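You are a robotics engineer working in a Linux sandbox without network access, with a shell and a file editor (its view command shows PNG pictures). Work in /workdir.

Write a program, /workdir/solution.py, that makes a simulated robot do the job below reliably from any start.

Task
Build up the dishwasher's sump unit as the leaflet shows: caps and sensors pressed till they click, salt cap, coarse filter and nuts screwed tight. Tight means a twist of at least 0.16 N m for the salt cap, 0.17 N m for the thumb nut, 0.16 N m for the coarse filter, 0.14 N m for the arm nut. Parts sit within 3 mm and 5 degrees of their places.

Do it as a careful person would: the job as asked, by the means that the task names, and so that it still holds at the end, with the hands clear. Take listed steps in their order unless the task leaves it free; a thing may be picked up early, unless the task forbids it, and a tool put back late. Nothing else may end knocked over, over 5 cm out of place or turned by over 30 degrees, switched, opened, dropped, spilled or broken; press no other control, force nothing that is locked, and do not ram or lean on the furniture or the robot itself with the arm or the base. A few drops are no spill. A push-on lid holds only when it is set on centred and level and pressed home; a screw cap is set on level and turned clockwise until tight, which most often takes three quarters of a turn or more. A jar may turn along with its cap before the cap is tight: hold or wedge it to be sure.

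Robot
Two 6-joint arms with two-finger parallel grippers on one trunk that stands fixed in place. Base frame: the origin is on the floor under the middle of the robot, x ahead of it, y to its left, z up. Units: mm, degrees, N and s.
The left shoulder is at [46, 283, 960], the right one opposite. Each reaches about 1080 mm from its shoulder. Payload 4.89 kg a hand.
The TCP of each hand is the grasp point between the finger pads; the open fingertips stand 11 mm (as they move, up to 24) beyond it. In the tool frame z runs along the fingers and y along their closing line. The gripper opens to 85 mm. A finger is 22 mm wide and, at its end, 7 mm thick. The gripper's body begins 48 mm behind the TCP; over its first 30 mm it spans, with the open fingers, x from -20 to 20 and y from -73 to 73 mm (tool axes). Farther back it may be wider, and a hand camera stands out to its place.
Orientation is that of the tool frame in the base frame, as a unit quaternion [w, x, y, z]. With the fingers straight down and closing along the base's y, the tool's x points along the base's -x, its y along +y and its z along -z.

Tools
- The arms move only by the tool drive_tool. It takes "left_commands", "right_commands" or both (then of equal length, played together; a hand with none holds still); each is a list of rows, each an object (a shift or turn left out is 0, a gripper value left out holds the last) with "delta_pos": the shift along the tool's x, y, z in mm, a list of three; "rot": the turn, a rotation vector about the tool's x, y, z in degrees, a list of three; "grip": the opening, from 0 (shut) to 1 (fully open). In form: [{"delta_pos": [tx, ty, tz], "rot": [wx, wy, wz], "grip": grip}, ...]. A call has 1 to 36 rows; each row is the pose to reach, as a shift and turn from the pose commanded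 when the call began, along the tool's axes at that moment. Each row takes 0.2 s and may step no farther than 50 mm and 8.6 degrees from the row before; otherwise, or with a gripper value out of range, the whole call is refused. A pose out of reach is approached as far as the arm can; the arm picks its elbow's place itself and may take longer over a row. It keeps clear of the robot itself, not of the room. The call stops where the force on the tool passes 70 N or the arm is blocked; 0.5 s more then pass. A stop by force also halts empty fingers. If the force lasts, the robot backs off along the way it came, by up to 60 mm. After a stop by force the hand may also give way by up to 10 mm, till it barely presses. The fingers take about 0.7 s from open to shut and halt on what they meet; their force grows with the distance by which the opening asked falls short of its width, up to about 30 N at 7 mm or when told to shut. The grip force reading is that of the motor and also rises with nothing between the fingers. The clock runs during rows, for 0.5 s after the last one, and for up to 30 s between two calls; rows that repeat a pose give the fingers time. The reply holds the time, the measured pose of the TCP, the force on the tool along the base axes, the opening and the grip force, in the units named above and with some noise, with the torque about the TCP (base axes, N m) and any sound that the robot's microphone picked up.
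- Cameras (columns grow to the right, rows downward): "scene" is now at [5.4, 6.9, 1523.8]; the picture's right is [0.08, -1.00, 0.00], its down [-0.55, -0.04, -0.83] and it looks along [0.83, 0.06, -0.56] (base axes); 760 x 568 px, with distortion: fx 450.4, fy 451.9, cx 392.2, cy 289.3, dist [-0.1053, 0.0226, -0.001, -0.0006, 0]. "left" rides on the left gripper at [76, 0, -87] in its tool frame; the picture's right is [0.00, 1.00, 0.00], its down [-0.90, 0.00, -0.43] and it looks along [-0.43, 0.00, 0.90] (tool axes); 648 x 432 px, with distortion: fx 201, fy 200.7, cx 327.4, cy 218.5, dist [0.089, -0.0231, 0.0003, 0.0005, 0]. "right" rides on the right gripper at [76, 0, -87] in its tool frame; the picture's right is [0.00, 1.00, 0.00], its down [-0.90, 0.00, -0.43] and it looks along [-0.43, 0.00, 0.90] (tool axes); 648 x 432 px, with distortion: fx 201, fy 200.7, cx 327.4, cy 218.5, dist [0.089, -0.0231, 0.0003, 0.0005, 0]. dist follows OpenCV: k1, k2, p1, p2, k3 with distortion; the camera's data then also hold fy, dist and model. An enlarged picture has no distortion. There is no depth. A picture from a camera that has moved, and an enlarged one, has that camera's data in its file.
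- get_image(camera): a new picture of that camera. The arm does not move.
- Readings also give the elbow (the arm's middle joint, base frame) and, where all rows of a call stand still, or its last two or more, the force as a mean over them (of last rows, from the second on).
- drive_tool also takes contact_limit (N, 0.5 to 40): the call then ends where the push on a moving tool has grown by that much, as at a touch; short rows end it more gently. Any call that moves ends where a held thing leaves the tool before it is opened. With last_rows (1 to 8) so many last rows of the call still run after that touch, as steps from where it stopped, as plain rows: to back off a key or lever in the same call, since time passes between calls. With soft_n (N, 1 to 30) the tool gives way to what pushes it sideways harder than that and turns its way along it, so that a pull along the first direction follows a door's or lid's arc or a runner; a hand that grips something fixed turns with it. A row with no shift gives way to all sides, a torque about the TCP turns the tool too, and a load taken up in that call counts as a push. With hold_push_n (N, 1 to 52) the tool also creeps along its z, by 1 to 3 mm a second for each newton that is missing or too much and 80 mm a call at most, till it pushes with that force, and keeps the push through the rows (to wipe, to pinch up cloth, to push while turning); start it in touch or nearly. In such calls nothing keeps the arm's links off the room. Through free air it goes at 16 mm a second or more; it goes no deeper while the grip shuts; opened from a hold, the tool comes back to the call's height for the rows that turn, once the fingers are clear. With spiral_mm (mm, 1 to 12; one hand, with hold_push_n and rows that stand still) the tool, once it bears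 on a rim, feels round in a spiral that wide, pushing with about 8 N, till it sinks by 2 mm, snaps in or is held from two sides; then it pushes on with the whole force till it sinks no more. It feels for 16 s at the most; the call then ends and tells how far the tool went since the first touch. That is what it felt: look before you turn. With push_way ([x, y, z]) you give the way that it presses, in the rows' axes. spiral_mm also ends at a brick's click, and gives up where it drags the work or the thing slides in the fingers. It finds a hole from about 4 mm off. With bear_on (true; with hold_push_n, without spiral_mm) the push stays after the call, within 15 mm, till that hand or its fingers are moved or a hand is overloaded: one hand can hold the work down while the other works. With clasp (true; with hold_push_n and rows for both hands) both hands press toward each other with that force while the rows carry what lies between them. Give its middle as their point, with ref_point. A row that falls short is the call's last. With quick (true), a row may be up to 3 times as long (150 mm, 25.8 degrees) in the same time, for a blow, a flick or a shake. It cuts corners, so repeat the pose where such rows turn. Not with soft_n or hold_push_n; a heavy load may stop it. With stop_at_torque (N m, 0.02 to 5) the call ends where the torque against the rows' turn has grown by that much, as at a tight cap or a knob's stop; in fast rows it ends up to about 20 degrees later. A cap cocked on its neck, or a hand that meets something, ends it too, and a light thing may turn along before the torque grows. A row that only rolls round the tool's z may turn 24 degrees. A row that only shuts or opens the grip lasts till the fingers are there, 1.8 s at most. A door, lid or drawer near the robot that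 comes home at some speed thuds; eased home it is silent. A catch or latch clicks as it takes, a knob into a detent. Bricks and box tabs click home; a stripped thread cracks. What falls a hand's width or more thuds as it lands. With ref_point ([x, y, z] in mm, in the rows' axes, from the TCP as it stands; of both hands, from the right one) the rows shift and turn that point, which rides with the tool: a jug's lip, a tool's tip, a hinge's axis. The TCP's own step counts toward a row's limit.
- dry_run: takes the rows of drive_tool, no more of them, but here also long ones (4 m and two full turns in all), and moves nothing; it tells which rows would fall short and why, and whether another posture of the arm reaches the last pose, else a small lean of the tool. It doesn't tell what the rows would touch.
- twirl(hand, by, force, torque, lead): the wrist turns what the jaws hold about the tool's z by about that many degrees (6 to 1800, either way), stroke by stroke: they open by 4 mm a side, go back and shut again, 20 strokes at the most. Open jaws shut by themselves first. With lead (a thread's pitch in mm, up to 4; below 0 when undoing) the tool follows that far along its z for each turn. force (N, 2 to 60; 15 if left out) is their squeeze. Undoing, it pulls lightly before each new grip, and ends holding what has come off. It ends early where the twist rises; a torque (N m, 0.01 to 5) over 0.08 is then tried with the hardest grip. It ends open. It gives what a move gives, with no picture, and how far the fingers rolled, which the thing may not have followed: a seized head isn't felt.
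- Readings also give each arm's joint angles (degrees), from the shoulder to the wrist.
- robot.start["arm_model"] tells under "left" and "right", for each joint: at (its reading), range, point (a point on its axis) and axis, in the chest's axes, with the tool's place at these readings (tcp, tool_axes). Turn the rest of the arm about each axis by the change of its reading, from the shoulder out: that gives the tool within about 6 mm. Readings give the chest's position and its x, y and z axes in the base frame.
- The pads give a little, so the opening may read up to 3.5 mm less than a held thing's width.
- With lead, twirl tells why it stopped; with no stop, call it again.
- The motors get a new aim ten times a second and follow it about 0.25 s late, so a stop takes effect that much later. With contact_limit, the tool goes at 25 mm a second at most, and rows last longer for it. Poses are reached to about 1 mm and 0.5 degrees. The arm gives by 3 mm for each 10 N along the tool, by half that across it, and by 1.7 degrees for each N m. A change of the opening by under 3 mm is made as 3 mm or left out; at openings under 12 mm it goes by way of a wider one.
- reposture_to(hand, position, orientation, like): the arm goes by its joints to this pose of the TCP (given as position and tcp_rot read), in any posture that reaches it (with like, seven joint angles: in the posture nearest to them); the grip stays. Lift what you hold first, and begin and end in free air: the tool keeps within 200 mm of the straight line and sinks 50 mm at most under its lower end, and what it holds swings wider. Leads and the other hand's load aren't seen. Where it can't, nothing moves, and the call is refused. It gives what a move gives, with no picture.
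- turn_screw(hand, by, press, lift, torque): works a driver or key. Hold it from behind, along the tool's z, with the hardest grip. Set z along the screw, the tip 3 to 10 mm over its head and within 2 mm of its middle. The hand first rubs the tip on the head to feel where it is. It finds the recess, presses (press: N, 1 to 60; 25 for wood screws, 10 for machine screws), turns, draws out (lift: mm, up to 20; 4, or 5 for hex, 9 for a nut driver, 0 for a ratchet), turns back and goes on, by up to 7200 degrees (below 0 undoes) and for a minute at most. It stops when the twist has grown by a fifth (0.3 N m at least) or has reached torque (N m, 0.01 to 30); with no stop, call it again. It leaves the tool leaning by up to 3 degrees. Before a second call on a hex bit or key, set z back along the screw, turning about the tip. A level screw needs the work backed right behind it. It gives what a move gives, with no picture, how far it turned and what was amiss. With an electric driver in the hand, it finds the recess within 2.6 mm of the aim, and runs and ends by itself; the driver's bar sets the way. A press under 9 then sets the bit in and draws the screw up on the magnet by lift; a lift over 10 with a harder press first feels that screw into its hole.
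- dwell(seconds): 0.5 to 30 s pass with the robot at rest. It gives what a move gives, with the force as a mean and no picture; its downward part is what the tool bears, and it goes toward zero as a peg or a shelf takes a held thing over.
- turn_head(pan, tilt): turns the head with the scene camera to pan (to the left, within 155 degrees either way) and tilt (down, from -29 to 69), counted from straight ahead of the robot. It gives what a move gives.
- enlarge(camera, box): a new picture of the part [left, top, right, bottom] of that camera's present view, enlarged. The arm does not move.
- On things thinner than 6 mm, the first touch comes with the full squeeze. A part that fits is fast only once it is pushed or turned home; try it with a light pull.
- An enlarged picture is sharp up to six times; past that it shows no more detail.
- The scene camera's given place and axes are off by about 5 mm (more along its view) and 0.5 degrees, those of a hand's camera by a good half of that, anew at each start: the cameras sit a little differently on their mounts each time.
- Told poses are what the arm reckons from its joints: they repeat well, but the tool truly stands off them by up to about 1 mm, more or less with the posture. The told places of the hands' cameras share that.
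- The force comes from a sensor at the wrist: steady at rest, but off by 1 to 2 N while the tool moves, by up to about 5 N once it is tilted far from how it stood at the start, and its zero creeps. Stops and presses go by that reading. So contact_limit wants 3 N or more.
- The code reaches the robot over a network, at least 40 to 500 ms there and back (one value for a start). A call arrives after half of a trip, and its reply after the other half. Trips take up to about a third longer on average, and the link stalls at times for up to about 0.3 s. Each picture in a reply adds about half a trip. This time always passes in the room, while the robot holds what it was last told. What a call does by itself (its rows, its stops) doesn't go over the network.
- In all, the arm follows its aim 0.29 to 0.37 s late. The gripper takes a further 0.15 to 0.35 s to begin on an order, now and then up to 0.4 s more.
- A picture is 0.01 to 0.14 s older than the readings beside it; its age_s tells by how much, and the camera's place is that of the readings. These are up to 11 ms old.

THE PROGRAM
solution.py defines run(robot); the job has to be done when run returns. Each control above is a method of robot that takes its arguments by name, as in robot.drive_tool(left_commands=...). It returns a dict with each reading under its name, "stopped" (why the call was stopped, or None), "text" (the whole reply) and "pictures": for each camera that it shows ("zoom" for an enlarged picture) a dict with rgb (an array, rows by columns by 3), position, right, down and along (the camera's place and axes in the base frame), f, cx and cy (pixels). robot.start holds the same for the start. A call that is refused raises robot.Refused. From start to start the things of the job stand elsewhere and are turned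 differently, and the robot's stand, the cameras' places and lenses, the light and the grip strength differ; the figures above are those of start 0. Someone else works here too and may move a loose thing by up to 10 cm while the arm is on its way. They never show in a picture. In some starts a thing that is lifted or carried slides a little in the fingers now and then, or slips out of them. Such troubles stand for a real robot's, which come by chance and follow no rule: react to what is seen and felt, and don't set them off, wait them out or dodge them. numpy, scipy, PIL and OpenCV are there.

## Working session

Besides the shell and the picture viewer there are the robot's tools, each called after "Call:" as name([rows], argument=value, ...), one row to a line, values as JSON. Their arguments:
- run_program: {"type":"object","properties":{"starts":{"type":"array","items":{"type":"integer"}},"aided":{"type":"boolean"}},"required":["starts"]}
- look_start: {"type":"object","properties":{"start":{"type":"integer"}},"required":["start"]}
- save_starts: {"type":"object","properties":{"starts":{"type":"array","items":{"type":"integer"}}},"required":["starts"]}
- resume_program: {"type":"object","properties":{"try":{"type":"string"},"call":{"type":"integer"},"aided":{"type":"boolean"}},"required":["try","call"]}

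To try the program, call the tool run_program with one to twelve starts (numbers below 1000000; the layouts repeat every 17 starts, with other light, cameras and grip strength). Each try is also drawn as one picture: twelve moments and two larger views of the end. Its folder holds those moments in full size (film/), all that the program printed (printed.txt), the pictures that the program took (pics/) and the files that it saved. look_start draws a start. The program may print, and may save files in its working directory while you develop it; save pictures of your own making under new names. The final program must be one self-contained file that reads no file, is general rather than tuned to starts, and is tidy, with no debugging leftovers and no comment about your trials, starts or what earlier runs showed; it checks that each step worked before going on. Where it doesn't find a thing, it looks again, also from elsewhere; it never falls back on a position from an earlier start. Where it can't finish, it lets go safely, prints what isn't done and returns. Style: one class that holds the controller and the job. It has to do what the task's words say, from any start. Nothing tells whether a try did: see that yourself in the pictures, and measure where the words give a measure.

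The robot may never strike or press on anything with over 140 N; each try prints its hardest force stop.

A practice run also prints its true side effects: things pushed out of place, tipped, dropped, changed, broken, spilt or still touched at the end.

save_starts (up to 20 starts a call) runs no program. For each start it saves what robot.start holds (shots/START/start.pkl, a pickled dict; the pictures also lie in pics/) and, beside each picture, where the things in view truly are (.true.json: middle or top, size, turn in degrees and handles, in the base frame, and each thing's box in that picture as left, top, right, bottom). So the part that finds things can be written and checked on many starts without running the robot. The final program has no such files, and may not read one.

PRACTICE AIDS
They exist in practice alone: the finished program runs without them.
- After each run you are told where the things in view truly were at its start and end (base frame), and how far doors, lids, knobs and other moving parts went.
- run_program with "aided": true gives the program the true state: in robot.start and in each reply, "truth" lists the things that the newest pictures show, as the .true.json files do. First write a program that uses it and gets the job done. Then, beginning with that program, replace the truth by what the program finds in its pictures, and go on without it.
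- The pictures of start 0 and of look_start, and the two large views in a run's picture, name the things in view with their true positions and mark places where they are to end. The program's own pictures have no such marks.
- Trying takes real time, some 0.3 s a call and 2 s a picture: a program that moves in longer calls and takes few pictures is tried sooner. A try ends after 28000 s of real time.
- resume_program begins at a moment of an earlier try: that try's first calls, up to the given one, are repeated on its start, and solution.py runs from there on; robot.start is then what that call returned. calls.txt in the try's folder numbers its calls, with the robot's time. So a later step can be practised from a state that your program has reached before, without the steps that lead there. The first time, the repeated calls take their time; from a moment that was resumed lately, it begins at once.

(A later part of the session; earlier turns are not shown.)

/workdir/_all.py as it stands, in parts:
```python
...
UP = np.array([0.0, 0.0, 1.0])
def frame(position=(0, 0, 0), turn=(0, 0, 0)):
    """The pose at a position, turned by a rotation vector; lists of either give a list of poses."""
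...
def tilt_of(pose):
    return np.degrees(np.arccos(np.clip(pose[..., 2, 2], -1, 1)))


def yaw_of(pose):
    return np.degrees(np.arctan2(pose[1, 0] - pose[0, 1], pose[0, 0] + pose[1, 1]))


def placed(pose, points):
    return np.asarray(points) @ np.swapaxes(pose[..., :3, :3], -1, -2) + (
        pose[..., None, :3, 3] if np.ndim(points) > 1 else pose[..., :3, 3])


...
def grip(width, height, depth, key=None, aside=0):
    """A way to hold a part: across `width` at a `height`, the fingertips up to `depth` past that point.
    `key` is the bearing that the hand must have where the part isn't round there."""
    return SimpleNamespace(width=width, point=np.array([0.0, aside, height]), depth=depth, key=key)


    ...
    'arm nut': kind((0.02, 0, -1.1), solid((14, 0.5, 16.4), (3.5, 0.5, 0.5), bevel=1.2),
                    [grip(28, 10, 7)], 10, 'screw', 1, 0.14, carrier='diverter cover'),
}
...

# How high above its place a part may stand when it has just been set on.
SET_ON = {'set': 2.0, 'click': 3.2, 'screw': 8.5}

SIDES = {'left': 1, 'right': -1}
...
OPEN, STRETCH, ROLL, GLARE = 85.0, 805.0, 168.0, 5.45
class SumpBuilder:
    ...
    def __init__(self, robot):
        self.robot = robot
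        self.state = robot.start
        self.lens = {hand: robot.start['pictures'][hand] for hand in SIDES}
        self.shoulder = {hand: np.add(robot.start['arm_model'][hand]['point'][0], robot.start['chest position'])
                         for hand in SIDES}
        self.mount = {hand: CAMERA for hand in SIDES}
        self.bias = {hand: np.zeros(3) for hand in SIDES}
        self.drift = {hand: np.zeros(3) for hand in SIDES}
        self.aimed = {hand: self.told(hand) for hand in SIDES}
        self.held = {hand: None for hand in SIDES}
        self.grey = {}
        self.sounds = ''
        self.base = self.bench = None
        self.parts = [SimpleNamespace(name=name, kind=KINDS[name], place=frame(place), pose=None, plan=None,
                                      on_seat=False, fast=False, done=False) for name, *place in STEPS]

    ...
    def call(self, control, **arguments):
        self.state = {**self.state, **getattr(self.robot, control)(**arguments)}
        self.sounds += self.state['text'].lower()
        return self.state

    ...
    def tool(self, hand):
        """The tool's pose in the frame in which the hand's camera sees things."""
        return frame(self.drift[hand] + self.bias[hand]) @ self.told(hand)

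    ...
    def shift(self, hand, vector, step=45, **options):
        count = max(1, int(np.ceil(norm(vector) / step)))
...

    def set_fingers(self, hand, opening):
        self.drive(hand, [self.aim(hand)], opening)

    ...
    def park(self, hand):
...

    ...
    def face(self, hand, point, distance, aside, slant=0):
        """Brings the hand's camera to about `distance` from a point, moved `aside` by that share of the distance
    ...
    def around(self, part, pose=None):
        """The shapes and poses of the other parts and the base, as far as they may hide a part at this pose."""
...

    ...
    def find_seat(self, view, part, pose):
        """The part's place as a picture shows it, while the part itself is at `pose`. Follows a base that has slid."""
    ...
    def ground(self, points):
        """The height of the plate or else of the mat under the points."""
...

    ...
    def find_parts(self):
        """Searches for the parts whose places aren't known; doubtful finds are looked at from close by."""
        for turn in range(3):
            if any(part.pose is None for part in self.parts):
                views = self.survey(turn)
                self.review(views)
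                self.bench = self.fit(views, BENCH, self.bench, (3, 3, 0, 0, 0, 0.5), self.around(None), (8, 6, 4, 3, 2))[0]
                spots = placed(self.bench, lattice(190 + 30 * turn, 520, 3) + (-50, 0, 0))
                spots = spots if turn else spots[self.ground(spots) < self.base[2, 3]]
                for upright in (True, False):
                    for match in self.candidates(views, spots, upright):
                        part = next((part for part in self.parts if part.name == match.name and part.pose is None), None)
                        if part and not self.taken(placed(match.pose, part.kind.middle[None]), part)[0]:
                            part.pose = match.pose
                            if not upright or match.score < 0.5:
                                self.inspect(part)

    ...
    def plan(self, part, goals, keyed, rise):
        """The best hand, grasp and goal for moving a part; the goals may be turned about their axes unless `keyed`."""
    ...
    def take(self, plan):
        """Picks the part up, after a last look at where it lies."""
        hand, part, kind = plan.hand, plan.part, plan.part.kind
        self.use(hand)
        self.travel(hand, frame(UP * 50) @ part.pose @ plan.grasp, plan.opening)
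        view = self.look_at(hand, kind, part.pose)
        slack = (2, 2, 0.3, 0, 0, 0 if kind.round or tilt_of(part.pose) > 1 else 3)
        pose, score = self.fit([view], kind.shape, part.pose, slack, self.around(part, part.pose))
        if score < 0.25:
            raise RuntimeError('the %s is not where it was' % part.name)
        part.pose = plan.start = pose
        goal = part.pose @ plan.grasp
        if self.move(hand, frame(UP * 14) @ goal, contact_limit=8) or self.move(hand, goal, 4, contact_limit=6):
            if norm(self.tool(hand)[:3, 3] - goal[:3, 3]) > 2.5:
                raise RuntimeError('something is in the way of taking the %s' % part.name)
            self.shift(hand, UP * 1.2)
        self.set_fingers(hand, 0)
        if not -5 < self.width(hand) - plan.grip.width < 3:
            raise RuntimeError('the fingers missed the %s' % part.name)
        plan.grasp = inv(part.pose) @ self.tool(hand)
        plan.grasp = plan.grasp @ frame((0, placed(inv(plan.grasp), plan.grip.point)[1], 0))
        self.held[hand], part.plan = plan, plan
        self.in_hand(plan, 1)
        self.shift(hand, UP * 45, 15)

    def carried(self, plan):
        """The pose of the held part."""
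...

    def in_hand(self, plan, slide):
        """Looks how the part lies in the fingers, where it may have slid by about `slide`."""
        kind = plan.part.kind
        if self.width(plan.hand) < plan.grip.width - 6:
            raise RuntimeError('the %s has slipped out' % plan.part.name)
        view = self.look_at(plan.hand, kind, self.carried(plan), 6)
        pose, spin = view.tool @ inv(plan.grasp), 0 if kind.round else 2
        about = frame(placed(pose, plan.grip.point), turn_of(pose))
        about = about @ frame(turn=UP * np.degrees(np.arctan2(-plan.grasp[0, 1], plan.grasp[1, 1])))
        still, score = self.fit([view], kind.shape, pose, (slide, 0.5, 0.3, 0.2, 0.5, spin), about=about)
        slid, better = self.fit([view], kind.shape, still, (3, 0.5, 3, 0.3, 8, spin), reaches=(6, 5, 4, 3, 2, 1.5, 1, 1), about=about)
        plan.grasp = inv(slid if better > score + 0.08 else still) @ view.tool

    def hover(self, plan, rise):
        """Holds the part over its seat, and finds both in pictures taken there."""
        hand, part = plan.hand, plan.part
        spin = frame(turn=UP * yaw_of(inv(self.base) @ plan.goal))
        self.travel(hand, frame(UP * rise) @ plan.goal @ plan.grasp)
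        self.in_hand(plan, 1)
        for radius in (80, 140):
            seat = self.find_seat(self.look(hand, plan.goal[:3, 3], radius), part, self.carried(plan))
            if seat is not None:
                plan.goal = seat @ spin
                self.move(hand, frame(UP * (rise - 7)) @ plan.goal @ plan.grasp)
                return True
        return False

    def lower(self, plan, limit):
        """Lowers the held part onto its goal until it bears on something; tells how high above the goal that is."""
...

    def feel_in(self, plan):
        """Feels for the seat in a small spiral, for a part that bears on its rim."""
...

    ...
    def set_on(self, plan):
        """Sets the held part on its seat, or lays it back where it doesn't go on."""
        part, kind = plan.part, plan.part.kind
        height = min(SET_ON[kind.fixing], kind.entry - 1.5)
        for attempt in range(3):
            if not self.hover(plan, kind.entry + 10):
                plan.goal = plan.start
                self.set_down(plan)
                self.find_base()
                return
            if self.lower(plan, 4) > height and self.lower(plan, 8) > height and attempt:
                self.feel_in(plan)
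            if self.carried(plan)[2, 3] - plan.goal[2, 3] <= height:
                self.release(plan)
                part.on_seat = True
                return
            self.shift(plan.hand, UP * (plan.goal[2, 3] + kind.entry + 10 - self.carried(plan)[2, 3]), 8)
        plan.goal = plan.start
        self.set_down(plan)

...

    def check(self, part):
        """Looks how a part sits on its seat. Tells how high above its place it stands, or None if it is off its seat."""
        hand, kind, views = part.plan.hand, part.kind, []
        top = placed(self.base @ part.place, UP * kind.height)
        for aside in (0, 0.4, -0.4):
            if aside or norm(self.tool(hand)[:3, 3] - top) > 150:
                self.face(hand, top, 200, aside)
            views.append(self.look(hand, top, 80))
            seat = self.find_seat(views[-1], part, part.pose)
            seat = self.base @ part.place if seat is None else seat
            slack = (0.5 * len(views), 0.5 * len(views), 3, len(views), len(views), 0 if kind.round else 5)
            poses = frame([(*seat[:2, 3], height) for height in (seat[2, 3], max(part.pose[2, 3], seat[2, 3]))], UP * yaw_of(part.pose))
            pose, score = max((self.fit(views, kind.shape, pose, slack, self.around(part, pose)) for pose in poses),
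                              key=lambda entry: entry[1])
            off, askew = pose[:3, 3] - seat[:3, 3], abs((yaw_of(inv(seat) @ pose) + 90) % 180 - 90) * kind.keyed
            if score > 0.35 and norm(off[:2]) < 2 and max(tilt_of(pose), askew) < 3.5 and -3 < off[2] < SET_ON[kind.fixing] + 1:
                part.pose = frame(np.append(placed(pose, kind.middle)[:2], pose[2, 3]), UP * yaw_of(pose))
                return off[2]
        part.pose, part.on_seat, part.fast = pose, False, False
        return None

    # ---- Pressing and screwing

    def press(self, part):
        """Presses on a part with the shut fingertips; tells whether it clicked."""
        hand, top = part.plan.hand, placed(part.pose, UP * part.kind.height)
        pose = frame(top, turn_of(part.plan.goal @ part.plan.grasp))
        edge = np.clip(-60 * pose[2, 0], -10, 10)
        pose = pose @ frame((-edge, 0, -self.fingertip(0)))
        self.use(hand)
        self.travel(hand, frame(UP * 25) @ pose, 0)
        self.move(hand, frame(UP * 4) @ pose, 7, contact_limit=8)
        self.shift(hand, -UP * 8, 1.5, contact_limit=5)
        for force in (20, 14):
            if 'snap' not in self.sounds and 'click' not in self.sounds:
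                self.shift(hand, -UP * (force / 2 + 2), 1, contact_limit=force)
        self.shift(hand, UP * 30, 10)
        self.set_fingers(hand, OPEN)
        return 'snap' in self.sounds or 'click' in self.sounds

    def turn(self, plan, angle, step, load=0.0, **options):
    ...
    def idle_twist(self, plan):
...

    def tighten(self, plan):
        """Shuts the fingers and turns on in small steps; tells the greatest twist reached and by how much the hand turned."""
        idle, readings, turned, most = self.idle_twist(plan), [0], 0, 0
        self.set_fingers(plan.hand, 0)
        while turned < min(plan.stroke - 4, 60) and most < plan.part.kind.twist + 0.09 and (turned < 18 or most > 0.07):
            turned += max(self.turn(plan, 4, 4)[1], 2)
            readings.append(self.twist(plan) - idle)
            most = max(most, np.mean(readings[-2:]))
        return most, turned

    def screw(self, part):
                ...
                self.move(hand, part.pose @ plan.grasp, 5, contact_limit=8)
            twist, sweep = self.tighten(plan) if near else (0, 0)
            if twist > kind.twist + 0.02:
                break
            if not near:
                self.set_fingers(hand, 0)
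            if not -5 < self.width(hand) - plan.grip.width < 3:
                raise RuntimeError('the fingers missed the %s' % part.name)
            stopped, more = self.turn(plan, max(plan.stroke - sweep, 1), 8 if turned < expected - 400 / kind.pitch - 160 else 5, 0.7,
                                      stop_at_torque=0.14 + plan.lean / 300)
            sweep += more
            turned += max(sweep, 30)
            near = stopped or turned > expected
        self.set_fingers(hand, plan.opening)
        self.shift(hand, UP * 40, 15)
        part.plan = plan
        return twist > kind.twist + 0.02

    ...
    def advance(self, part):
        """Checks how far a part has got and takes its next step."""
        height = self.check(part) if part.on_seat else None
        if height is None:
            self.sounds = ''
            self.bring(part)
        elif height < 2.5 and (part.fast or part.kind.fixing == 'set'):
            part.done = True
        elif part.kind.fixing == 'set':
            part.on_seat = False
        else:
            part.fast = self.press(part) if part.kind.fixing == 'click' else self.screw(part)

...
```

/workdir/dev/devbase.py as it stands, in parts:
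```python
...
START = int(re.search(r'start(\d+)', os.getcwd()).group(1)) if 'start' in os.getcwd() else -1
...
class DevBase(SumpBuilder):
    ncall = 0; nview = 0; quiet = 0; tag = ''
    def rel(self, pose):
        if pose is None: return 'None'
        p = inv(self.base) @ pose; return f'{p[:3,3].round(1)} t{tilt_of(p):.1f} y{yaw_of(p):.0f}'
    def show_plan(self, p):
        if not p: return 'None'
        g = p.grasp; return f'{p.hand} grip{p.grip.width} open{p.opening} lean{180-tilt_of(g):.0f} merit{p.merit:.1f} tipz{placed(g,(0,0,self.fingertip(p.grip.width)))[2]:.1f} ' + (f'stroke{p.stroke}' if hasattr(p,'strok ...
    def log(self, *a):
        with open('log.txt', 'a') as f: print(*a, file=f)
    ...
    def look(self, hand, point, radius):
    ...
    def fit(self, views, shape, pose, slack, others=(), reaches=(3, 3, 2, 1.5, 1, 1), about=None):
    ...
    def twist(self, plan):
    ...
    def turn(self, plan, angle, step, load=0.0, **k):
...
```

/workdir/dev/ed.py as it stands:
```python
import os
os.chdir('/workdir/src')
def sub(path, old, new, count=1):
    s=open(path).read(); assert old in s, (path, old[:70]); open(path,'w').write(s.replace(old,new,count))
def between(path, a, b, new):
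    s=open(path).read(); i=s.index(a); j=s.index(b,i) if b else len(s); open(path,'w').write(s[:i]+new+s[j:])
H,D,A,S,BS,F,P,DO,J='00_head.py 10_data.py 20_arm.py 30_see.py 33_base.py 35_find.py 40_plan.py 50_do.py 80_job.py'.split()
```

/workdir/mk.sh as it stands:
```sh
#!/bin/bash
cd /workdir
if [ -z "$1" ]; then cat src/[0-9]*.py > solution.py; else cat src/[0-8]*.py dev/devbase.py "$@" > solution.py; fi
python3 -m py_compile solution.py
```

```bash
cd /workdir; export OMP_NUM_THREADS=1; cat > /tmp/e.py <<'E'
exec(open('/workdir/dev/ed.py').read())
sub(D,"""# How high above its place a part may stand when it has just been set on.
SET_ON = {'set': 2.0, 'click': 3.2, 'screw': 8.5}""","""# How high above its place a part stands when it has just been set on.
SET_ON = {'set': 0.0, 'click': 1.3, 'screw': 6.5}""")
sub(D,"[grip(28, 10, 7)], 10, 'screw', 1, 0.14","[grip(28, 10, 7)], 11, 'screw', 1, 0.14")
between(DO,"        still, score = self.fit([view], kind.shape, pose, (slide","    def hover(",'''        spun = about @ frame(turn=np.outer([0] if kind.round else [0, -4, 4, -8, 8], UP)) @ inv(about) @ pose
        fits = [self.fit([view], kind.shape, pose, (1, 0.5, 0.3, 0.2, 0.5, spin), about=about) for pose in spun]
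        still, score = max(fits, key=lambda entry: entry[1] + 0.02 * (entry is fits[0]))
        slid, better = self.fit([view], kind.shape, still, (3, 0.5, 3, 0.3, 8, spin), (), (6, 5, 4, 3, 2, 1.5, 1, 1), about)
        plan.grasp = inv(slid if better > score + 0.08 else still) @ view.tool

''')
sub(DO,'''    def in_hand(self, plan, slide):
        """Looks how the part lies in the fingers, where it may have slid by about `slide`."""''','''    def in_hand(self, plan):
        """Looks how the part lies in the fingers, where it may have slid or turned."""''')
sub(DO,"self.in_hand(plan, 1)","self.in_hand(plan)",2)
sub(DO,"        height = min(SET_ON[kind.fixing], kind.entry - 1.5)\n","        rest = SET_ON[kind.fixing]\n        inside = min(rest + 5, (rest + kind.entry) / 2)\n")
sub(DO,"""            if self.lower(plan, 4) > height and self.lower(plan, 8) > height and attempt:
                self.feel_in(plan)
            if self.carried(plan)[2, 3] - plan.goal[2, 3] <= height:""","""            if self.lower(plan, 4) > min(rest + 2, inside) and self.lower(plan, 8) > inside and attempt:
                self.feel_in(plan)
            if self.carried(plan)[2, 3] - plan.goal[2, 3] <= inside:""")
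between(DO,"    def check(self, part):","    # ---- Pressing",'''    def check(self, part):
        """Looks from two or three sides how a part sits on its seat.

        Tells how high above its place it stands, or None if it is off its seat."""
        hand, kind, views = part.plan.hand, part.kind, []
        top, highest = placed(self.base @ part.place, UP * kind.height), SET_ON[kind.fixing] + 3.5
        for aside in SIDES[hand] * np.array([0, 0.6, -0.6]):
            if aside or norm(self.tool(hand)[:3, 3] - top) > 150:
                self.face(hand, top, 180, aside)
            views.append(self.look(hand, top, 80))
            seat = self.find_seat(views[-1], part, part.pose)
            seat = self.base @ part.place if seat is None else seat
            if aside:
                slack = (1, 1, 3, 2, 2, 0 if kind.round else 5)
                poses = frame([(*seat[:2, 3], max(start[2, 3], seat[2, 3])) for start in (seat, part.pose)], UP * yaw_of(part.pose))
                pose, score = max((self.fit(views, kind.shape, pose, slack, self.around(part, pose)) for pose in poses),
                                  key=lambda entry: entry[1])
                off, askew = pose[:3, 3] - seat[:3, 3], abs((yaw_of(inv(seat) @ pose) + 90) % 180 - 90) * kind.keyed
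                if score > 0.35 and norm(off[:2]) < 2 and max(tilt_of(pose), askew) < 3.5 and -3 < off[2] < highest:
                    part.pose = frame(np.append(placed(pose, kind.middle)[:2], pose[2, 3]), UP * yaw_of(pose))
                    return off[2]
        part.pose, part.on_seat, part.fast = pose, False, False
        return None

''')
sub(DO,"""        for force in (20, 14):
            if 'snap' not in self.sounds and 'click' not in self.sounds:
                self.shift(hand, -UP * (force / 2 + 2), 1, contact_limit=force)
        self.shift(hand, UP * 30, 10)
        self.set_fingers(hand, OPEN)
        return 'snap' in self.sounds or 'click' in self.sounds
""","""        earlier = self.clicks
        for force in (20, 14):
            if self.clicks == earlier:
                self.shift(hand, -UP * (force / 2 + 2), 1, contact_limit=force)
        self.shift(hand, UP * 30, 10)
        self.set_fingers(hand, OPEN)
        return self.clicks > 0
""")
sub(A,"        self.sounds = ''\n","        self.clicks = 0\n")
sub(A,"        self.sounds += self.state['text'].lower()\n","        self.clicks += 'snap' in self.state['text'] or 'click' in self.state['text']\n")
sub(J,"self.sounds = ''","self.clicks = 0")
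sub(J,"height < 2.5","height < 2.8")
sub(DO,"""        idle, readings, turned, most = self.idle_twist(plan), [0], 0, 0
        self.set_fingers(plan.hand, 0)
        while turned < min(plan.stroke - 4, 60) and most < plan.part.kind.twist + 0.09 and (turned < 18 or most > 0.07):
            turned += max(self.turn(plan, 4, 4)[1], 2)
            readings.append(self.twist(plan) - idle)
            most = max(most, np.mean(readings[-2:]))
""","""        kind, idle, readings, turned, most = plan.part.kind, self.idle_twist(plan), [0], 0, 0
        step = 4 if kind.radius < 20 else 2.5
        self.set_fingers(plan.hand, 0)
        while turned < min(plan.stroke - 4, 60) and most < kind.twist + 0.09 and (turned < 18 or most > 0.07):
            turned += max(self.turn(plan, step, step)[1], 2)
            readings.append(self.twist(plan) - idle)
            most = max(most, np.mean(readings[-2:]), readings[-1] - 0.08)
""")
sub(DO,"""            stopped, more = self.turn(plan, max(plan.stroke - sweep, 1), 8 if turned < expected - 400 / kind.pitch - 160 else 5, 0.7,
                                      stop_at_torque=0.14 + plan.lean / 300)
""","""            step = 8 if turned < expected - 400 / kind.pitch - 160 else 5 if kind.radius < 20 else 3
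            stopped, more = self.turn(plan, max(plan.stroke - sweep, 1), step, 0.7, stop_at_torque=0.14 + plan.lean / 300)
""")
E
python3 /tmp/e.py; cat > dev/t_press.py <<'E'
ONLY = {}
class Dev(DevBase):
    def work(self):
        self.clicks = 0; p = self.parts[3]
        self.check(p); self.press(p); self.check(p); self.park('right')
E
echo '{"27": "/workdir/runs/016_start27/state_4.pkl", "62": "/workdir/runs/016_start62/state_4.pkl"}' > dev/resume.json; sed -i 's/^    ncall = 0; nview/    clicks = 0; ncall = 0; nview/' dev/devbase.py; ./mk.sh dev/t_press.py; sed -n '150,154p' runs/016_start62/calls.txt | cut -c1-150
```

```text
150 246.0 s drive_tool
151 248.0 s drive_tool
152 248.2 s enlarge
153 252.6 s drive_tool
154 255.9 s drive_tool
```

Call:
resume_program(try="016_start62", call=152)

```text
start 62: the program ran to its end; ended at 276 s after 16 calls; force stops 0; side effects: none; picture: runs/017_start62/film.png
truly, at the start (base frame, mm): check valve middle [840.0, -168.0, 760.0], turned -126.0 degrees; float middle [686.0, 234.0, 757.0], turned -134.0 degrees; diverter disc middle [666.0, 305.0, 755.0], turned 102.0 degrees; diverter cover middle [795.0, 325.0, 789.0], turned -90.0 degrees; fine filter middle [750.0, -150.0, 777.0], turned -90.0 degrees; steel screen middle [662.0, -264.0, 754.0], turned -14.0 degrees; bearing ring middle [896.0, 432.0, 752.0], turned -116.0 degrees; spray arm middle [675.0, 50.0, 756.0], turned -90.0 degrees; valve cap middle [688.0, -137.0, 757.0], turned 22.0 degrees; soil sensor middle [835.0, 235.0, 765.0], turned -90.0 degrees; heat probe middle [785.0, 235.0, 768.0], turned -90.0 degrees; float dome middle [917.0, 287.0, 764.0], turned -124.0 degrees; salt cap middle [805.0, -281.0, 758.0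], turned 111.0 degrees; thumb nut middle [813.0, 399.0, 755.0], turned 142.0 degrees; thumb nut middle [809.0, 453.0, 755.0], turned -115.0 degrees; coarse filter middle [910.0, -284.0, 778.0], turned -143.0 degrees
truly, at the end (base frame, mm): check valve middle [892.0, -58.0, 806.0], turned -116.0 degrees; float middle [764.0, 160.0, 817.0], turned -145.0 degrees; diverter disc middle [666.0, 305.0, 755.0], turned 102.0 degrees; diverter cover middle [795.0, 325.0, 789.0], turned -90.0 degrees; fine filter middle [750.0, -150.0, 777.0], turned -90.0 degrees; steel screen middle [662.0, -264.0, 754.0], turned -14.0 degrees; bearing ring middle [896.0, 432.0, 752.0], turned -116.0 degrees; spray arm middle [675.0, 50.0, 756.0], turned -90.0 degrees; valve cap middle [892.0, -58.0, 819.0], turned 32.0 degrees; soil sensor middle [835.0, 235.0, 765.0], turned -90.0 degrees; heat probe middle [785.0, 235.0, 768.0], turned -90.0 degrees; float dome middle [764.0, 160.0, 825.0], turned -134.0 degrees; salt cap middle [805.0, -281.0, 758.0], turned 111.0 degrees; thumb nut middle [813.0, 399.0, 755.0], turned 142.0 degrees; thumb nut middle [809.0, 453.0, 755.0], turned -115.0 degrees; coarse filter middle [910.0, -284.0, 778.0], turned -143.0 degrees
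```

```bash
cd /workdir; cut -c1-150 runs/017_start62/log.txt | grep -v 'fit base'
```

```text
#154 t250 r5  p[ 924.8 -165.9  927.6] F[-1.1, 0.0, 0.6] T0.0 w85.3/0.1  
   fit valve cap v[67, 68] d[0.23 0.26 1.77] r[ 3.1 -3.5 -0. ] s0.69 n112 at [  62.2 -107.7    1.7] t4.7 y10
   fit valve cap v[67, 68] d[-0.07 -0.02 -0.04] r[ 0.4 -0.4  0. ] s0.69 n126 at [  61.9 -108.     1.7] t0.5 y10
* check valve cap v68 1.7 [  61.9 -108.1    1.7] t0.0 y10 
#156 t253 r5  p[898.1 -56.2 879.2] F[-0.6, 0.2, 1.0] T-0.01 w0.0/19.1  
#157 t254 r3 cont=8 p[898.1 -56.  858. ] F[-1.1, 0.3, 1.2] T-0.02 w0.0/19.8  
#158 t257 r6 cont=5 p[897.9 -56.3 854. ] F[-1.1, 0.2, 1.6] T-0.01 w0.0/19.7  force@6
#159 t260 r12 cont=20 p[898.  -56.2 853.7] F[-4.3, -0.8, 19.9] T-0.01 w0.0/13.8  
#160 t263 r9 cont=14 p[898.2 -56.  854. ] F[-2.2, 0.0, 3.4] T0.0 w0.0/13.9  force@9
#161 t264 r3  p[898.2 -55.6 882.7] F[-0.8, 0.1, 0.8] T-0.02 w0.0/19.5  
#162 t266 r1  p[898.2 -55.5 882.8] F[-0.9, 0.0, 0.8] T-0.01 w84.8/0.0  
* press False 
#164 t268 r5  p[ 925.  -166.   926.9] F[-1.0, 0.1, 0.3] T-0.01 w84.8/0.1  
   fit valve cap v[69, 70] d[0.32 0.31 1.68] r[ 3.1 -3.4 -0. ] s0.66 n118 at [  62.3 -107.7    1.8] t4.6 y10
   fit valve cap v[69, 70] d[0.03 0.07 0.11] r[ 0.8 -0.6  0. ] s0.64 n126 at [  62.  -107.9    1.8] t1.0 y10
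#166 t271 r7  p[888.8  50.6 931. ] F[-2.6, 0.0, 1.3] T0.03 w84.8/0.1  
   fit valve cap v[69, 70, 71] d[0.8  0.55 1.19] r[ 1.4 -4.3  0. ] s0.57 n115 at [  62.8 -107.4    1.3] t4.5 y10
   fit valve cap v[69, 70, 71] d[ 0.35  0.26 -0.23] r[-0.1 -0.5  0. ] s0.69 n129 at [  62.3 -107.7    1.4] t0.5 y10
* check valve cap v71 1.3 [  62.3 -107.7    1.4] t0.0 y10 
#168 t275 r18  p[ 481.6 -467.3 1082.2] F[-0.2, 0.4, 0.4] T-0.02 w84.8/0.0  
* end t 275 undone 13
```

```bash
cd /workdir; export OMP_NUM_THREADS=1; cat > /tmp/e.py <<'E'
exec(open('/workdir/dev/ed.py').read())
sub(DO,"""                                  key=lambda entry: entry[1])
                off, askew""","""                                  key=lambda entry: entry[1] - tilt_of(entry[0]) / 50)
                off, askew""")
sub(DO,"""                if score > 0.35 and norm(off[:2]) < 2 and max(tilt_of(pose), askew) < 3.5 and -3 < off[2] < highest:
""","""                fault = max(0.35 / (score + 1e-6), norm(off[:2]) / 2, tilt_of(pose) / 3.5, askew / 3.5, -off[2] / 3)
                if fault < (1.3 if len(views) == 3 else 1) and off[2] < highest:
""")
sub(F,"                spots = spots if turn else spots[self.ground(spots) < self.base[2, 3]]\n","""                if not turn and not any(part.plan for part in self.parts if part.pose is None):
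                    spots = spots[self.ground(spots) < self.base[2, 3]]
""")
E
python3 /tmp/e.py; cat > dev/torture.py <<'E'
ONLY = {}
RNG = np.random.default_rng(START)
class Dev(DevBase):
    dropping = None; seen = ()
    def advance(self, part):
        if part.on_seat and part.kind.fixing == 'screw':
            if self.check(part) is not None: part.done = True
            return
        super().advance(part)
    def build(self, part):
        try: super().build(part)
        except RuntimeError as e: self.log('* LOST', part.name); part.on_seat = part.pose is None or part.on_seat; part.pose = frame((0, 0, 0)) if part.pose is None else part.pose
    def hover(self, plan, rise):
        i = next(i for i, p in enumerate(self.parts) if p is plan.part)
        if i not in self.seen:
            self.seen += (i,)
            if (i + START) % 2 == 0: self.dropping = plan
        return super().hover(plan, rise)
    def drive(self, hand, poses, openings=None, **options):
        plan, self.dropping = self.dropping, None
        if not plan: return super().drive(hand, poses, openings, **options)
        n = len(poses); k = int(RNG.integers(0, n - 1)); poses = (list(poses) + [poses[-1]] * 3)[:k + 3]
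        super().drive(hand, poses, [np.nan] * k + [plan.grip.width + 8] * 3); self.set_fingers(hand, 0)
        self.log('* DROP', f'{k}/{n}', (inv(self.base) @ self.carried(plan))[:3, 3].round())
        raise RuntimeError('dropped')
E
./mk.sh dev/torture.py
```

```text
(no output)
```

Call:
run_program(starts=[5,7,8,13,14,15,22,24,25,30,31,32])

```text
start 5: the simulator could not run this start; take another

start 7: the program ran to its end; ended at 1701 s after 952 calls; force stops 0; side effects: none; picture: runs/018_start7/film.png
truly, at the start (base frame, mm): check valve middle [810.0, -138.0, 760.0], turned -22.0 degrees; float middle [694.0, 224.0, 757.0], turned 49.0 degrees; diverter disc middle [678.0, 335.0, 755.0], turned -90.0 degrees; diverter cover middle [927.0, 269.0, 789.0], turned 89.0 degrees; fine filter middle [750.0, -150.0, 777.0], turned -90.0 degrees; steel screen middle [670.0, -308.0, 754.0], turned 138.0 degrees; bearing ring middle [923.0, 456.0, 752.0], turned 118.0 degrees; spray arm middle [675.0, 50.0, 756.0], turned -90.0 degrees; valve cap middle [684.0, -148.0, 757.0], turned 164.0 degrees; soil sensor middle [835.0, 235.0, 765.0], turned -90.0 degrees; heat probe middle [749.0, 224.0, 757.0], turned 4.0 degrees; float dome middle [759.0, 334.0, 764.0], turned -160.0 degrees; salt cap middle [826.0, -295.0, 758.0], turned -180.0 degrees; thumb nut middle [863.0, 449.0, 755.0], turned -15.0 degrees; thumb nut middle [790.0, 458.0, 755.0], turned -124.0 degrees; coarse filter middle [923.0, -236.0, 778.0], turned 93.0 degrees
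truly, at the end (base frame, mm): check valve middle [892.0, -59.0, 806.0], turned -22.0 degrees; float middle [763.0, 160.0, 817.0], turned 36.0 degrees; diverter disc middle [842.0, 91.0, 815.0], turned -91.0 degrees; diverter cover middle [841.0, 91.0, 849.0], turned 90.0 degrees; fine filter middle [794.0, -13.0, 789.0], turned -90.0 degrees; steel screen middle [794.0, -12.0, 814.0], turned 158.0 degrees; bearing ring middle [841.0, 91.0, 860.0], turned 94.0 degrees; spray arm middle [841.0, 91.0, 872.0], turned -90.0 degrees; valve cap middle [891.0, -59.0, 818.0], turned 134.0 degrees; soil sensor middle [828.0, 162.0, 809.0], turned -72.0 degrees; heat probe middle [890.0, 161.0, 806.0], turned 68.0 degrees; float dome middle [764.0, 160.0, 825.0], turned -170.0 degrees; salt cap middle [892.0, 14.0, 824.0], turned -160.0 degrees; thumb nut middle [892.0, 92.0, 841.0], turned 60.0 degrees; thumb nut middle [792.0, 92.0, 841.0], turned 121.0 degrees; coarse filter middle [794.0, -12.0, 815.0], turned -160.0 degrees
Trouble: dropped.
Trouble: dropped.
Trouble: dropped.
Trouble: dropped.
Trouble: dropped.
Trouble: the left hand stopped short: stopped in row 5 (left hand): the held thing left the tool; the commanded pose is now the measured one.
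Trouble: dropped.
Trouble: dropped.
Trouble: dropped.
The sump unit is built.

start 8: the simulator could not run this start; take another

start 13: the program ran to its end; ended at 1176 s after 667 calls; force stops 0; side effects: none; picture: runs/018_start13/film.png
truly, at the start (base frame, mm): check valve middle [852.0, -185.0, 760.0], turned 54.0 degrees; float middle [732.0, 187.0, 757.0], turned -90.0 degrees; diverter disc middle [643.0, 269.0, 755.0], turned 76.0 degrees; diverter cover middle [795.0, 275.0, 789.0], turned -90.0 degrees; fine filter middle [716.0, -184.0, 777.0], turned 7.0 degrees; steel screen middle [890.0, -408.0, 754.0], turned -87.0 degrees; bearing ring middle [799.0, 369.0, 752.0], turned 153.0 degrees; spray arm middle [675.0, 0.0, 756.0], turned -90.0 degrees; valve cap middle [932.0, -172.0, 757.0], turned -179.0 degrees; soil sensor middle [835.0, 185.0, 765.0], turned -90.0 degrees; heat probe middle [785.0, 185.0, 768.0], turned -90.0 degrees; float dome middle [904.0, 297.0, 764.0], turned -158.0 degrees; salt cap middle [905.0, -267.0, 758.0], turned 127.0 degrees; thumb nut middle [915.0, 352.0, 755.0], turned 93.0 degrees; thumb nut middle [919.0, 409.0, 755.0], turned 165.0 degrees; coarse filter middle [678.0, -298.0, 778.0], turned 16.0 degrees
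truly, at the end (base frame, mm): check valve middle [892.0, -108.0, 806.0], turned 140.0 degrees; float middle [764.0, 110.0, 817.0], turned -70.0 degrees; diverter disc middle [842.0, 42.0, 815.0], turned 90.0 degrees; diverter cover middle [842.0, 41.0, 849.0], turned -90.0 degrees; fine filter middle [793.0, -62.0, 789.0], turned 23.0 degrees; steel screen middle [793.0, -62.0, 814.0], turned -57.0 degrees; bearing ring middle [841.0, 41.0, 860.0], turned 122.0 degrees; spray arm middle [841.0, 41.0, 872.0], turned -90.0 degrees; valve cap middle [892.0, -108.0, 818.0], turned -120.0 degrees; soil sensor middle [828.0, 112.0, 809.0], turned -77.0 degrees; heat probe middle [890.0, 112.0, 806.0], turned -110.0 degrees; float dome middle [764.0, 110.0, 825.0], turned -167.0 degrees; salt cap middle [892.0, -35.0, 824.0], turned 133.0 degrees; thumb nut middle [892.0, 42.0, 841.0], turned 82.0 degrees; thumb nut middle [792.0, 42.0, 841.0], turned 135.0 degrees; coarse filter middle [794.0, -62.0, 815.0], turned 19.0 degrees
Trouble: dropped.
Trouble: dropped.
Trouble: dropped.
Trouble: the salt cap is not where it was.
Trouble: dropped.
Trouble: dropped.
Trouble: dropped.
Trouble: dropped.
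Trouble: dropped.
The sump unit is built.

start 14: the program ran to its end; ended at 7305 s after 3855 calls; force stops 0; side effects: none; picture: runs/018_start14/film.png
truly, at the start (base frame, mm): check valve middle [911.0, -138.0, 760.0], turned -103.0 degrees; float middle [894.0, 230.0, 757.0], turned 38.0 degrees; diverter disc middle [647.0, 337.0, 755.0], turned -177.0 degrees; diverter cover middle [911.0, 299.0, 789.0], turned 95.0 degrees; fine filter middle [750.0, -150.0, 777.0], turned -90.0 degrees; steel screen middle [665.0, -332.0, 754.0], turned 28.0 degrees; bearing ring middle [785.0, 465.0, 750.0], turned -44.0 degrees; spray arm middle [675.0, 50.0, 756.0], turned -90.0 degrees; valve cap middle [678.0, -160.0, 757.0], turned -170.0 degrees; soil sensor middle [835.0, 235.0, 765.0], turned -90.0 degrees; heat probe middle [748.0, 218.0, 757.0], turned 89.0 degrees; float dome middle [670.0, 250.0, 764.0], turned -90.0 degrees; salt cap middle [891.0, -359.0, 758.0], turned 100.0 degrees; thumb nut middle [721.0, 400.0, 755.0], turned -61.0 degrees; thumb nut middle [916.0, 411.0, 755.0], turned 121.0 degrees; coarse filter middle [905.0, -250.0, 778.0], turned 144.0 degrees
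truly, at the end (base frame, mm): check valve middle [891.0, -58.0, 806.0], turned -103.0 degrees; float middle [763.0, 160.0, 817.0], turned 91.0 degrees; diverter disc middle [841.0, 92.0, 815.0], turned 89.0 degrees; diverter cover middle [842.0, 91.0, 849.0], turned 90.0 degrees; fine filter middle [793.0, -13.0, 789.0], turned -80.0 degrees; steel screen middle [793.0, -12.0, 814.0], turned 49.0 degrees; bearing ring middle [842.0, 91.0, 860.0], turned 6.0 degrees; spray arm middle [842.0, 91.0, 872.0], turned -90.0 degrees; valve cap middle [892.0, -58.0, 818.0], turned -170.0 degrees; soil sensor middle [828.0, 162.0, 809.0], turned -98.0 degrees; heat probe middle [890.0, 162.0, 806.0], turned 113.0 degrees; float dome middle [764.0, 160.0, 825.0], turned -91.0 degrees; salt cap middle [791.0, -274.0, 758.0], turned -65.0 degrees; thumb nut middle [791.0, 91.0, 835.0], turned 154.0 degrees; thumb nut middle [892.0, 92.0, 841.0], turned 91.0 degrees; coarse filter middle [794.0, -12.0, 815.0], turned -160.0 degrees
Trouble: dropped.
Trouble: dropped.
Trouble: dropped.
Trouble: there is no room to take the heat probe.
Trouble: there is no room to take the heat probe.
Trouble: dropped.
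Trouble: the right hand stopped short: stopped in row 11 (right hand): the held thing left the tool; the commanded pose is now the measured one.
Trouble: dropped.
Trouble: the left hand stopped short: stopped in row 4 (left hand): the held thing left the tool; the commanded pose is now the measured one.
Trouble: the left hand stopped short: stopped in row 3 (left hand): the held thing left the tool; the commanded pose is now the measured one.
Trouble: dropped.
Trouble: dropped.
Trouble: dropped.
Trouble: the bearing ring was not found.
Trouble: the bearing ring was not found.
Trouble: the bearing ring was not found.
Trouble: the bearing ring was not found.
Trouble: the bearing ring was not found.
Trouble: the bearing ring was not found.
Trouble: the bearing ring was not found.
Trouble: the bearing ring was not found.
Trouble: the bearing ring was not found.
Trouble: the bearing ring was not found.
Trouble: the bearing ring was not found.
Trouble: the bearing ring was not found.
Trouble: dropped.
Not done: salt cap, bearing ring.

start 15: the program ran to its end; ended at 1539 s after 854 calls; force stops 0; side effects: none; picture: runs/018_start15/film.png
truly, at the start (base frame, mm): check valve middle [965.0, -224.0, 760.0], turned 133.0 degrees; float middle [782.0, 187.0, 757.0], turned -90.0 degrees; diverter disc middle [741.0, 286.0, 755.0], turned -28.0 degrees; diverter cover middle [887.0, 283.0, 789.0], turned -91.0 degrees; fine filter middle [800.0, -200.0, 777.0], turned -90.0 degrees; steel screen middle [754.0, -357.0, 754.0], turned 3.0 degrees; bearing ring middle [693.0, 353.0, 751.0], turned 3.0 degrees; spray arm middle [725.0, 0.0, 756.0], turned -90.0 degrees; valve cap middle [725.0, -185.0, 757.0], turned -90.0 degrees; soil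 sensor middle [885.0, 185.0, 765.0], turned -90.0 degrees; heat probe middle [835.0, 185.0, 768.0], turned -90.0 degrees; float dome middle [720.0, 200.0, 764.0], turned -90.0 degrees; salt cap middle [966.0, -291.0, 758.0], turned 133.0 degrees; thumb nut middle [833.0, 392.0, 755.0], turned 145.0 degrees; thumb nut middle [730.0, 420.0, 750.0], turned 108.0 degrees; coarse filter middle [704.0, -262.0, 778.0], turned -1.0 degrees
truly, at the end (base frame, mm): float middle [814.0, 110.0, 817.0], turned -70.0 degrees; diverter disc middle [892.0, 42.0, 815.0], turned 92.0 degrees; diverter cover middle [892.0, 43.0, 849.0], turned -90.0 degrees; fine filter middle [844.0, -62.0, 789.0], turned -148.0 degrees; steel screen middle [844.0, -62.0, 814.0], turned 33.0 degrees; bearing ring middle [892.0, 43.0, 860.0], turned -11.0 degrees; spray arm middle [891.0, 43.0, 872.0], turned 90.0 degrees; valve cap middle [942.0, -108.0, 818.0], turned -70.0 degrees; soil sensor middle [878.0, 112.0, 809.0], turned 40.0 degrees; heat probe middle [940.0, 112.0, 806.0], turned -80.0 degrees; float dome middle [814.0, 110.0, 825.0], turned -90.0 degrees; salt cap middle [942.0, -35.0, 824.0], turned 152.0 degrees; thumb nut middle [942.0, 42.0, 835.0], turned -9.0 degrees; thumb nut middle [842.0, 42.0, 841.0], turned 152.0 degrees; coarse filter middle [844.0, -62.0, 815.0], turned 20.0 degrees; arm nut middle [892.0, 43.0, 896.0], turned -92.0 degrees
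Trouble: dropped.
Trouble: dropped.
Trouble: dropped.
Trouble: the fingers missed the soil sensor.
Trouble: dropped.
Trouble: dropped.
Trouble: dropped.
Trouble: dropped.
Trouble: dropped.
The sump unit is built.

start 22: the program ran to its end; ended at 9037 s after 3928 calls; force stops 0; side effects: none; picture: runs/018_start22/film.png
truly, at the start (base frame, mm): check valve middle [887.0, -152.0, 760.0], turned 167.0 degrees; float middle [732.0, 237.0, 757.0], turned -90.0 degrees; diverter disc middle [678.0, 335.0, 755.0], turned -90.0 degrees; diverter cover middle [933.0, 322.0, 789.0], turned 125.0 degrees; fine filter middle [771.0, -149.0, 777.0], turned -124.0 degrees; steel screen middle [686.0, -270.0, 754.0], turned 96.0 degrees; bearing ring middle [653.0, 463.0, 750.0], turned 115.0 degrees; spray arm middle [675.0, 50.0, 756.0], turned -90.0 degrees; valve cap middle [940.0, -123.0, 756.0], turned 1.0 degrees; soil sensor middle [835.0, 235.0, 765.0], turned -90.0 degrees; heat probe middle [785.0, 235.0, 768.0], turned -90.0 degrees; float dome middle [670.0, 250.0, 764.0], turned -90.0 degrees; salt cap middle [911.0, -308.0, 758.0], turned 151.0 degrees; thumb nut middle [815.0, 470.0, 750.0], turned 140.0 degrees; thumb nut middle [725.0, 410.0, 755.0], turned -90.0 degrees; coarse filter middle [893.0, -220.0, 778.0], turned -94.0 degrees
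truly, at the end (base frame, mm): check valve middle [891.0, -59.0, 806.0], turned 167.0 degrees; float middle [764.0, 159.0, 817.0], turned -63.0 degrees; diverter disc middle [842.0, 92.0, 815.0], turned -90.0 degrees; diverter cover middle [841.0, 92.0, 849.0], turned 90.0 degrees; fine filter middle [792.0, -12.0, 789.0], turned -114.0 degrees; steel screen middle [792.0, -12.0, 814.0], turned 121.0 degrees; bearing ring middle [841.0, 91.0, 860.0], turned -16.0 degrees; spray arm middle [841.0, 91.0, 872.0], turned -90.0 degrees; valve cap middle [891.0, -58.0, 818.0], turned 102.0 degrees; soil sensor middle [828.0, 162.0, 809.0], turned -100.0 degrees; heat probe middle [886.0, 166.0, 828.0], turned -114.0 degrees; float dome middle [764.0, 160.0, 825.0], turned -102.0 degrees; salt cap middle [891.0, 15.0, 824.0], turned -174.0 degrees; thumb nut middle [792.0, 92.0, 841.0], turned -171.0 degrees; thumb nut middle [892.0, 92.0, 841.0], turned -111.0 degrees; coarse filter middle [793.0, -12.0, 815.0], turned -159.0 degrees
Trouble: dropped.
Trouble: dropped.
Trouble: dropped.
Trouble: the left hand stopped short: stopped in row 3 (left hand): the held thing left the tool; the commanded pose is now the measured one.
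Trouble: the heat probe was not found.
Trouble: the heat probe was not found.
Trouble: the heat probe was not found.
Trouble: the heat probe was not found.
Trouble: the heat probe was not found.
Trouble: the heat probe was not found.
Trouble: the heat probe was not found.
Trouble: the heat probe was not found.
Trouble: the heat probe was not found.
Trouble: the heat probe was not found.
Trouble: the heat probe was not found.
Trouble: the heat probe was not found.
Trouble: dropped.
Trouble: dropped.
Trouble: the left hand stopped short: stopped in row 1 (left hand): the held thing left the tool; the commanded pose is now the measured one.
Trouble: dropped.
Trouble: dropped.
Trouble: dropped.
Not done: heat probe.

start 24: the program did not end by itself; ended at 123 s after 67 calls; force stops 0; side effects: none; picture: runs/018_start24/film.png
truly, at the start (base frame, mm): check valve middle [810.0, -138.0, 760.0], turned -22.0 degrees; float middle [694.0, 224.0, 757.0], turned 49.0 degrees; diverter disc middle [678.0, 335.0, 755.0], turned -90.0 degrees; diverter cover middle [927.0, 269.0, 789.0], turned 89.0 degrees; fine filter middle [750.0, -150.0, 777.0], turned -90.0 degrees; steel screen middle [670.0, -308.0, 754.0], turned 138.0 degrees; bearing ring middle [923.0, 456.0, 752.0], turned 118.0 degrees; spray arm middle [675.0, 50.0, 756.0], turned -90.0 degrees; valve cap middle [684.0, -148.0, 757.0], turned 164.0 degrees; soil sensor middle [835.0, 235.0, 765.0], turned -90.0 degrees; heat probe middle [749.0, 224.0, 757.0], turned 4.0 degrees; float dome middle [759.0, 334.0, 764.0], turned -160.0 degrees; salt cap middle [826.0, -295.0, 758.0], turned -180.0 degrees; thumb nut middle [863.0, 449.0, 755.0], turned -15.0 degrees; thumb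 nut middle [790.0, 458.0, 755.0], turned -124.0 degrees; coarse filter middle [923.0, -236.0, 778.0], turned 93.0 degrees
truly, at the end (base frame, mm): check valve middle [810.0, -138.0, 760.0], turned -22.0 degrees; float middle [694.0, 224.0, 757.0], turned 49.0 degrees; diverter disc middle [678.0, 335.0, 755.0], turned -90.0 degrees; diverter cover middle [927.0, 269.0, 789.0], turned 89.0 degrees; fine filter middle [750.0, -150.0, 777.0], turned -90.0 degrees; steel screen middle [670.0, -308.0, 754.0], turned 138.0 degrees; bearing ring middle [923.0, 456.0, 752.0], turned 118.0 degrees; spray arm middle [675.0, 50.0, 756.0], turned -90.0 degrees; valve cap middle [684.0, -148.0, 757.0], turned 164.0 degrees; soil sensor middle [835.0, 235.0, 765.0], turned -90.0 degrees; heat probe middle [749.0, 224.0, 757.0], turned 4.0 degrees; float dome middle [759.0, 334.0, 764.0], turned -160.0 degrees; salt cap middle [826.0, -295.0, 758.0], turned -180.0 degrees; thumb nut middle [863.0, 449.0, 755.0], turned -15.0 degrees; thumb nut middle [790.0, 458.0, 755.0], turned -124.0 degrees; coarse filter middle [923.0, -236.0, 778.0], turned 93.0 degrees

start 25: the program ran to its end; ended at 1861 s after 900 calls; force stops 0; side effects: none; picture: runs/018_start25/film.png
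truly, at the start (base frame, mm): check valve middle [814.0, -223.0, 760.0], turned -93.0 degrees; float middle [732.0, 187.0, 757.0], turned -90.0 degrees; diverter disc middle [678.0, 285.0, 755.0], turned -90.0 degrees; diverter cover middle [795.0, 275.0, 789.0], turned -90.0 degrees; fine filter middle [750.0, -200.0, 777.0], turned -90.0 degrees; steel screen middle [715.0, -332.0, 754.0], turned 24.0 degrees; bearing ring middle [845.0, 417.0, 749.0], turned 128.0 degrees; spray arm middle [675.0, 0.0, 756.0], turned -90.0 degrees; valve cap middle [675.0, -185.0, 757.0], turned -90.0 degrees; soil sensor middle [835.0, 185.0, 765.0], turned -90.0 degrees; heat probe middle [785.0, 185.0, 768.0], turned -90.0 degrees; float dome middle [670.0, 200.0, 764.0], turned -90.0 degrees; salt cap middle [887.0, -238.0, 758.0], turned -164.0 degrees; thumb nut middle [924.0, 379.0, 755.0], turned 52.0 degrees; thumb nut middle [698.0, 360.0, 755.0], turned -22.0 degrees; coarse filter middle [915.0, -330.0, 778.0], turned -115.0 degrees
truly, at the end (base frame, mm): check valve middle [891.0, -109.0, 806.0], turned 89.0 degrees; float middle [764.0, 110.0, 817.0], turned -70.0 degrees; diverter disc middle [841.0, 41.0, 815.0], turned -94.0 degrees; diverter cover middle [841.0, 42.0, 849.0], turned -90.0 degrees; fine filter middle [793.0, -62.0, 789.0], turned -84.0 degrees; steel screen middle [793.0, -62.0, 814.0], turned 43.0 degrees; bearing ring middle [842.0, 42.0, 860.0], turned -151.0 degrees; spray arm middle [713.0, 15.0, 756.0], turned -87.0 degrees; valve cap middle [891.0, -109.0, 818.0], turned -80.0 degrees; soil sensor middle [828.0, 112.0, 809.0], turned -79.0 degrees; heat probe middle [890.0, 111.0, 806.0], turned -110.0 degrees; float dome middle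 [764.0, 110.0, 825.0], turned -90.0 degrees; salt cap middle [892.0, -36.0, 824.0], turned -145.0 degrees; thumb nut middle [892.0, 41.0, 841.0], turned 49.0 degrees; thumb nut middle [792.0, 42.0, 841.0], turned -52.0 degrees; coarse filter middle [794.0, -62.0, 815.0], turned -160.0 degrees
Trouble: dropped.
Trouble: dropped.
Trouble: dropped.
Trouble: dropped.
Trouble: dropped.
Trouble: dropped.
Trouble: dropped.
Trouble: dropped.
Not done: spray arm.

start 30: the simulator could not run this start; take another

start 31: the simulator could not run this start; take another

start 32: the program ran to its end; ended at 7857 s after 3323 calls; force stops 0; side effects: su arm nut is still touched; picture: runs/018_start32/film.png
truly, at the start (base frame, mm): check valve middle [965.0, -224.0, 760.0], turned 133.0 degrees; float middle [782.0, 187.0, 757.0], turned -90.0 degrees; diverter disc middle [741.0, 286.0, 755.0], turned -28.0 degrees; diverter cover middle [887.0, 283.0, 789.0], turned -91.0 degrees; fine filter middle [800.0, -200.0, 777.0], turned -90.0 degrees; steel screen middle [754.0, -357.0, 754.0], turned 3.0 degrees; bearing ring middle [693.0, 353.0, 751.0], turned 3.0 degrees; spray arm middle [725.0, 0.0, 756.0], turned -90.0 degrees; valve cap middle [725.0, -185.0, 757.0], turned -90.0 degrees; soil sensor middle [885.0, 185.0, 765.0], turned -90.0 degrees; heat probe middle [835.0, 185.0, 768.0], turned -90.0 degrees; float dome middle [720.0, 200.0, 764.0], turned -90.0 degrees; salt cap middle [966.0, -291.0, 758.0], turned 133.0 degrees; thumb nut middle [833.0, 392.0, 755.0], turned 145.0 degrees; thumb nut middle [730.0, 420.0, 750.0], turned 108.0 degrees; coarse filter middle [704.0, -262.0, 778.0], turned -1.0 degrees
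truly, at the end (base frame, mm): check valve middle [942.0, -108.0, 806.0], turned 133.0 degrees; float middle [814.0, 109.0, 817.0], turned -60.0 degrees; diverter disc middle [892.0, 42.0, 815.0], turned 90.0 degrees; diverter cover middle [891.0, 41.0, 849.0], turned -90.0 degrees; fine filter middle [843.0, -62.0, 789.0], turned -80.0 degrees; steel screen middle [844.0, -62.0, 814.0], turned 23.0 degrees; bearing ring middle [892.0, 41.0, 860.0], turned -22.0 degrees; spray arm middle [892.0, 41.0, 872.0], turned -88.0 degrees; valve cap middle [942.0, -108.0, 818.0], turned -69.0 degrees; soil sensor middle [878.0, 112.0, 809.0], turned -90.0 degrees; heat probe middle [987.0, 93.0, 757.0], turned -133.0 degrees; float dome middle [814.0, 110.0, 825.0], turned -86.0 degrees; salt cap middle [949.0, -217.0, 758.0], turned -176.0 degrees; thumb nut middle [941.0, 42.0, 835.0], turned 152.0 degrees; thumb nut middle [842.0, 42.0, 841.0], turned 145.0 degrees; coarse filter middle [844.0, -62.0, 815.0], turned 20.0 degrees
Trouble: dropped.
Trouble: dropped.
Trouble: dropped.
Trouble: the heat probe was not found.
Trouble: the heat probe was not found.
Trouble: the heat probe was not found.
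Trouble: the heat probe was not found.
Trouble: the heat probe was not found.
Trouble: the heat probe was not found.
Trouble: the heat probe was not found.
Trouble: the heat probe was not found.
Trouble: the heat probe was not found.
Trouble: the heat probe was not found.
Trouble: the heat probe was not found.
Trouble: the heat probe was not found.
Trouble: the heat probe was not found.
Trouble: dropped.
Trouble: dropped.
Trouble: the left hand stopped short: stopped in row 6 (left hand): the held thing left the tool; the commanded pose is now the measured one.
Trouble: dropped.
Trouble: dropped.
Trouble: dropped.
Trouble: dropped.
Trouble: the left hand stopped short: out of reach.
Trouble: the left hand stopped short: out of reach.
Trouble: the left hand stopped short: out of reach.
Trouble: the left hand stopped short: out of reach.
Not done: heat probe, salt cap, arm nut.
```

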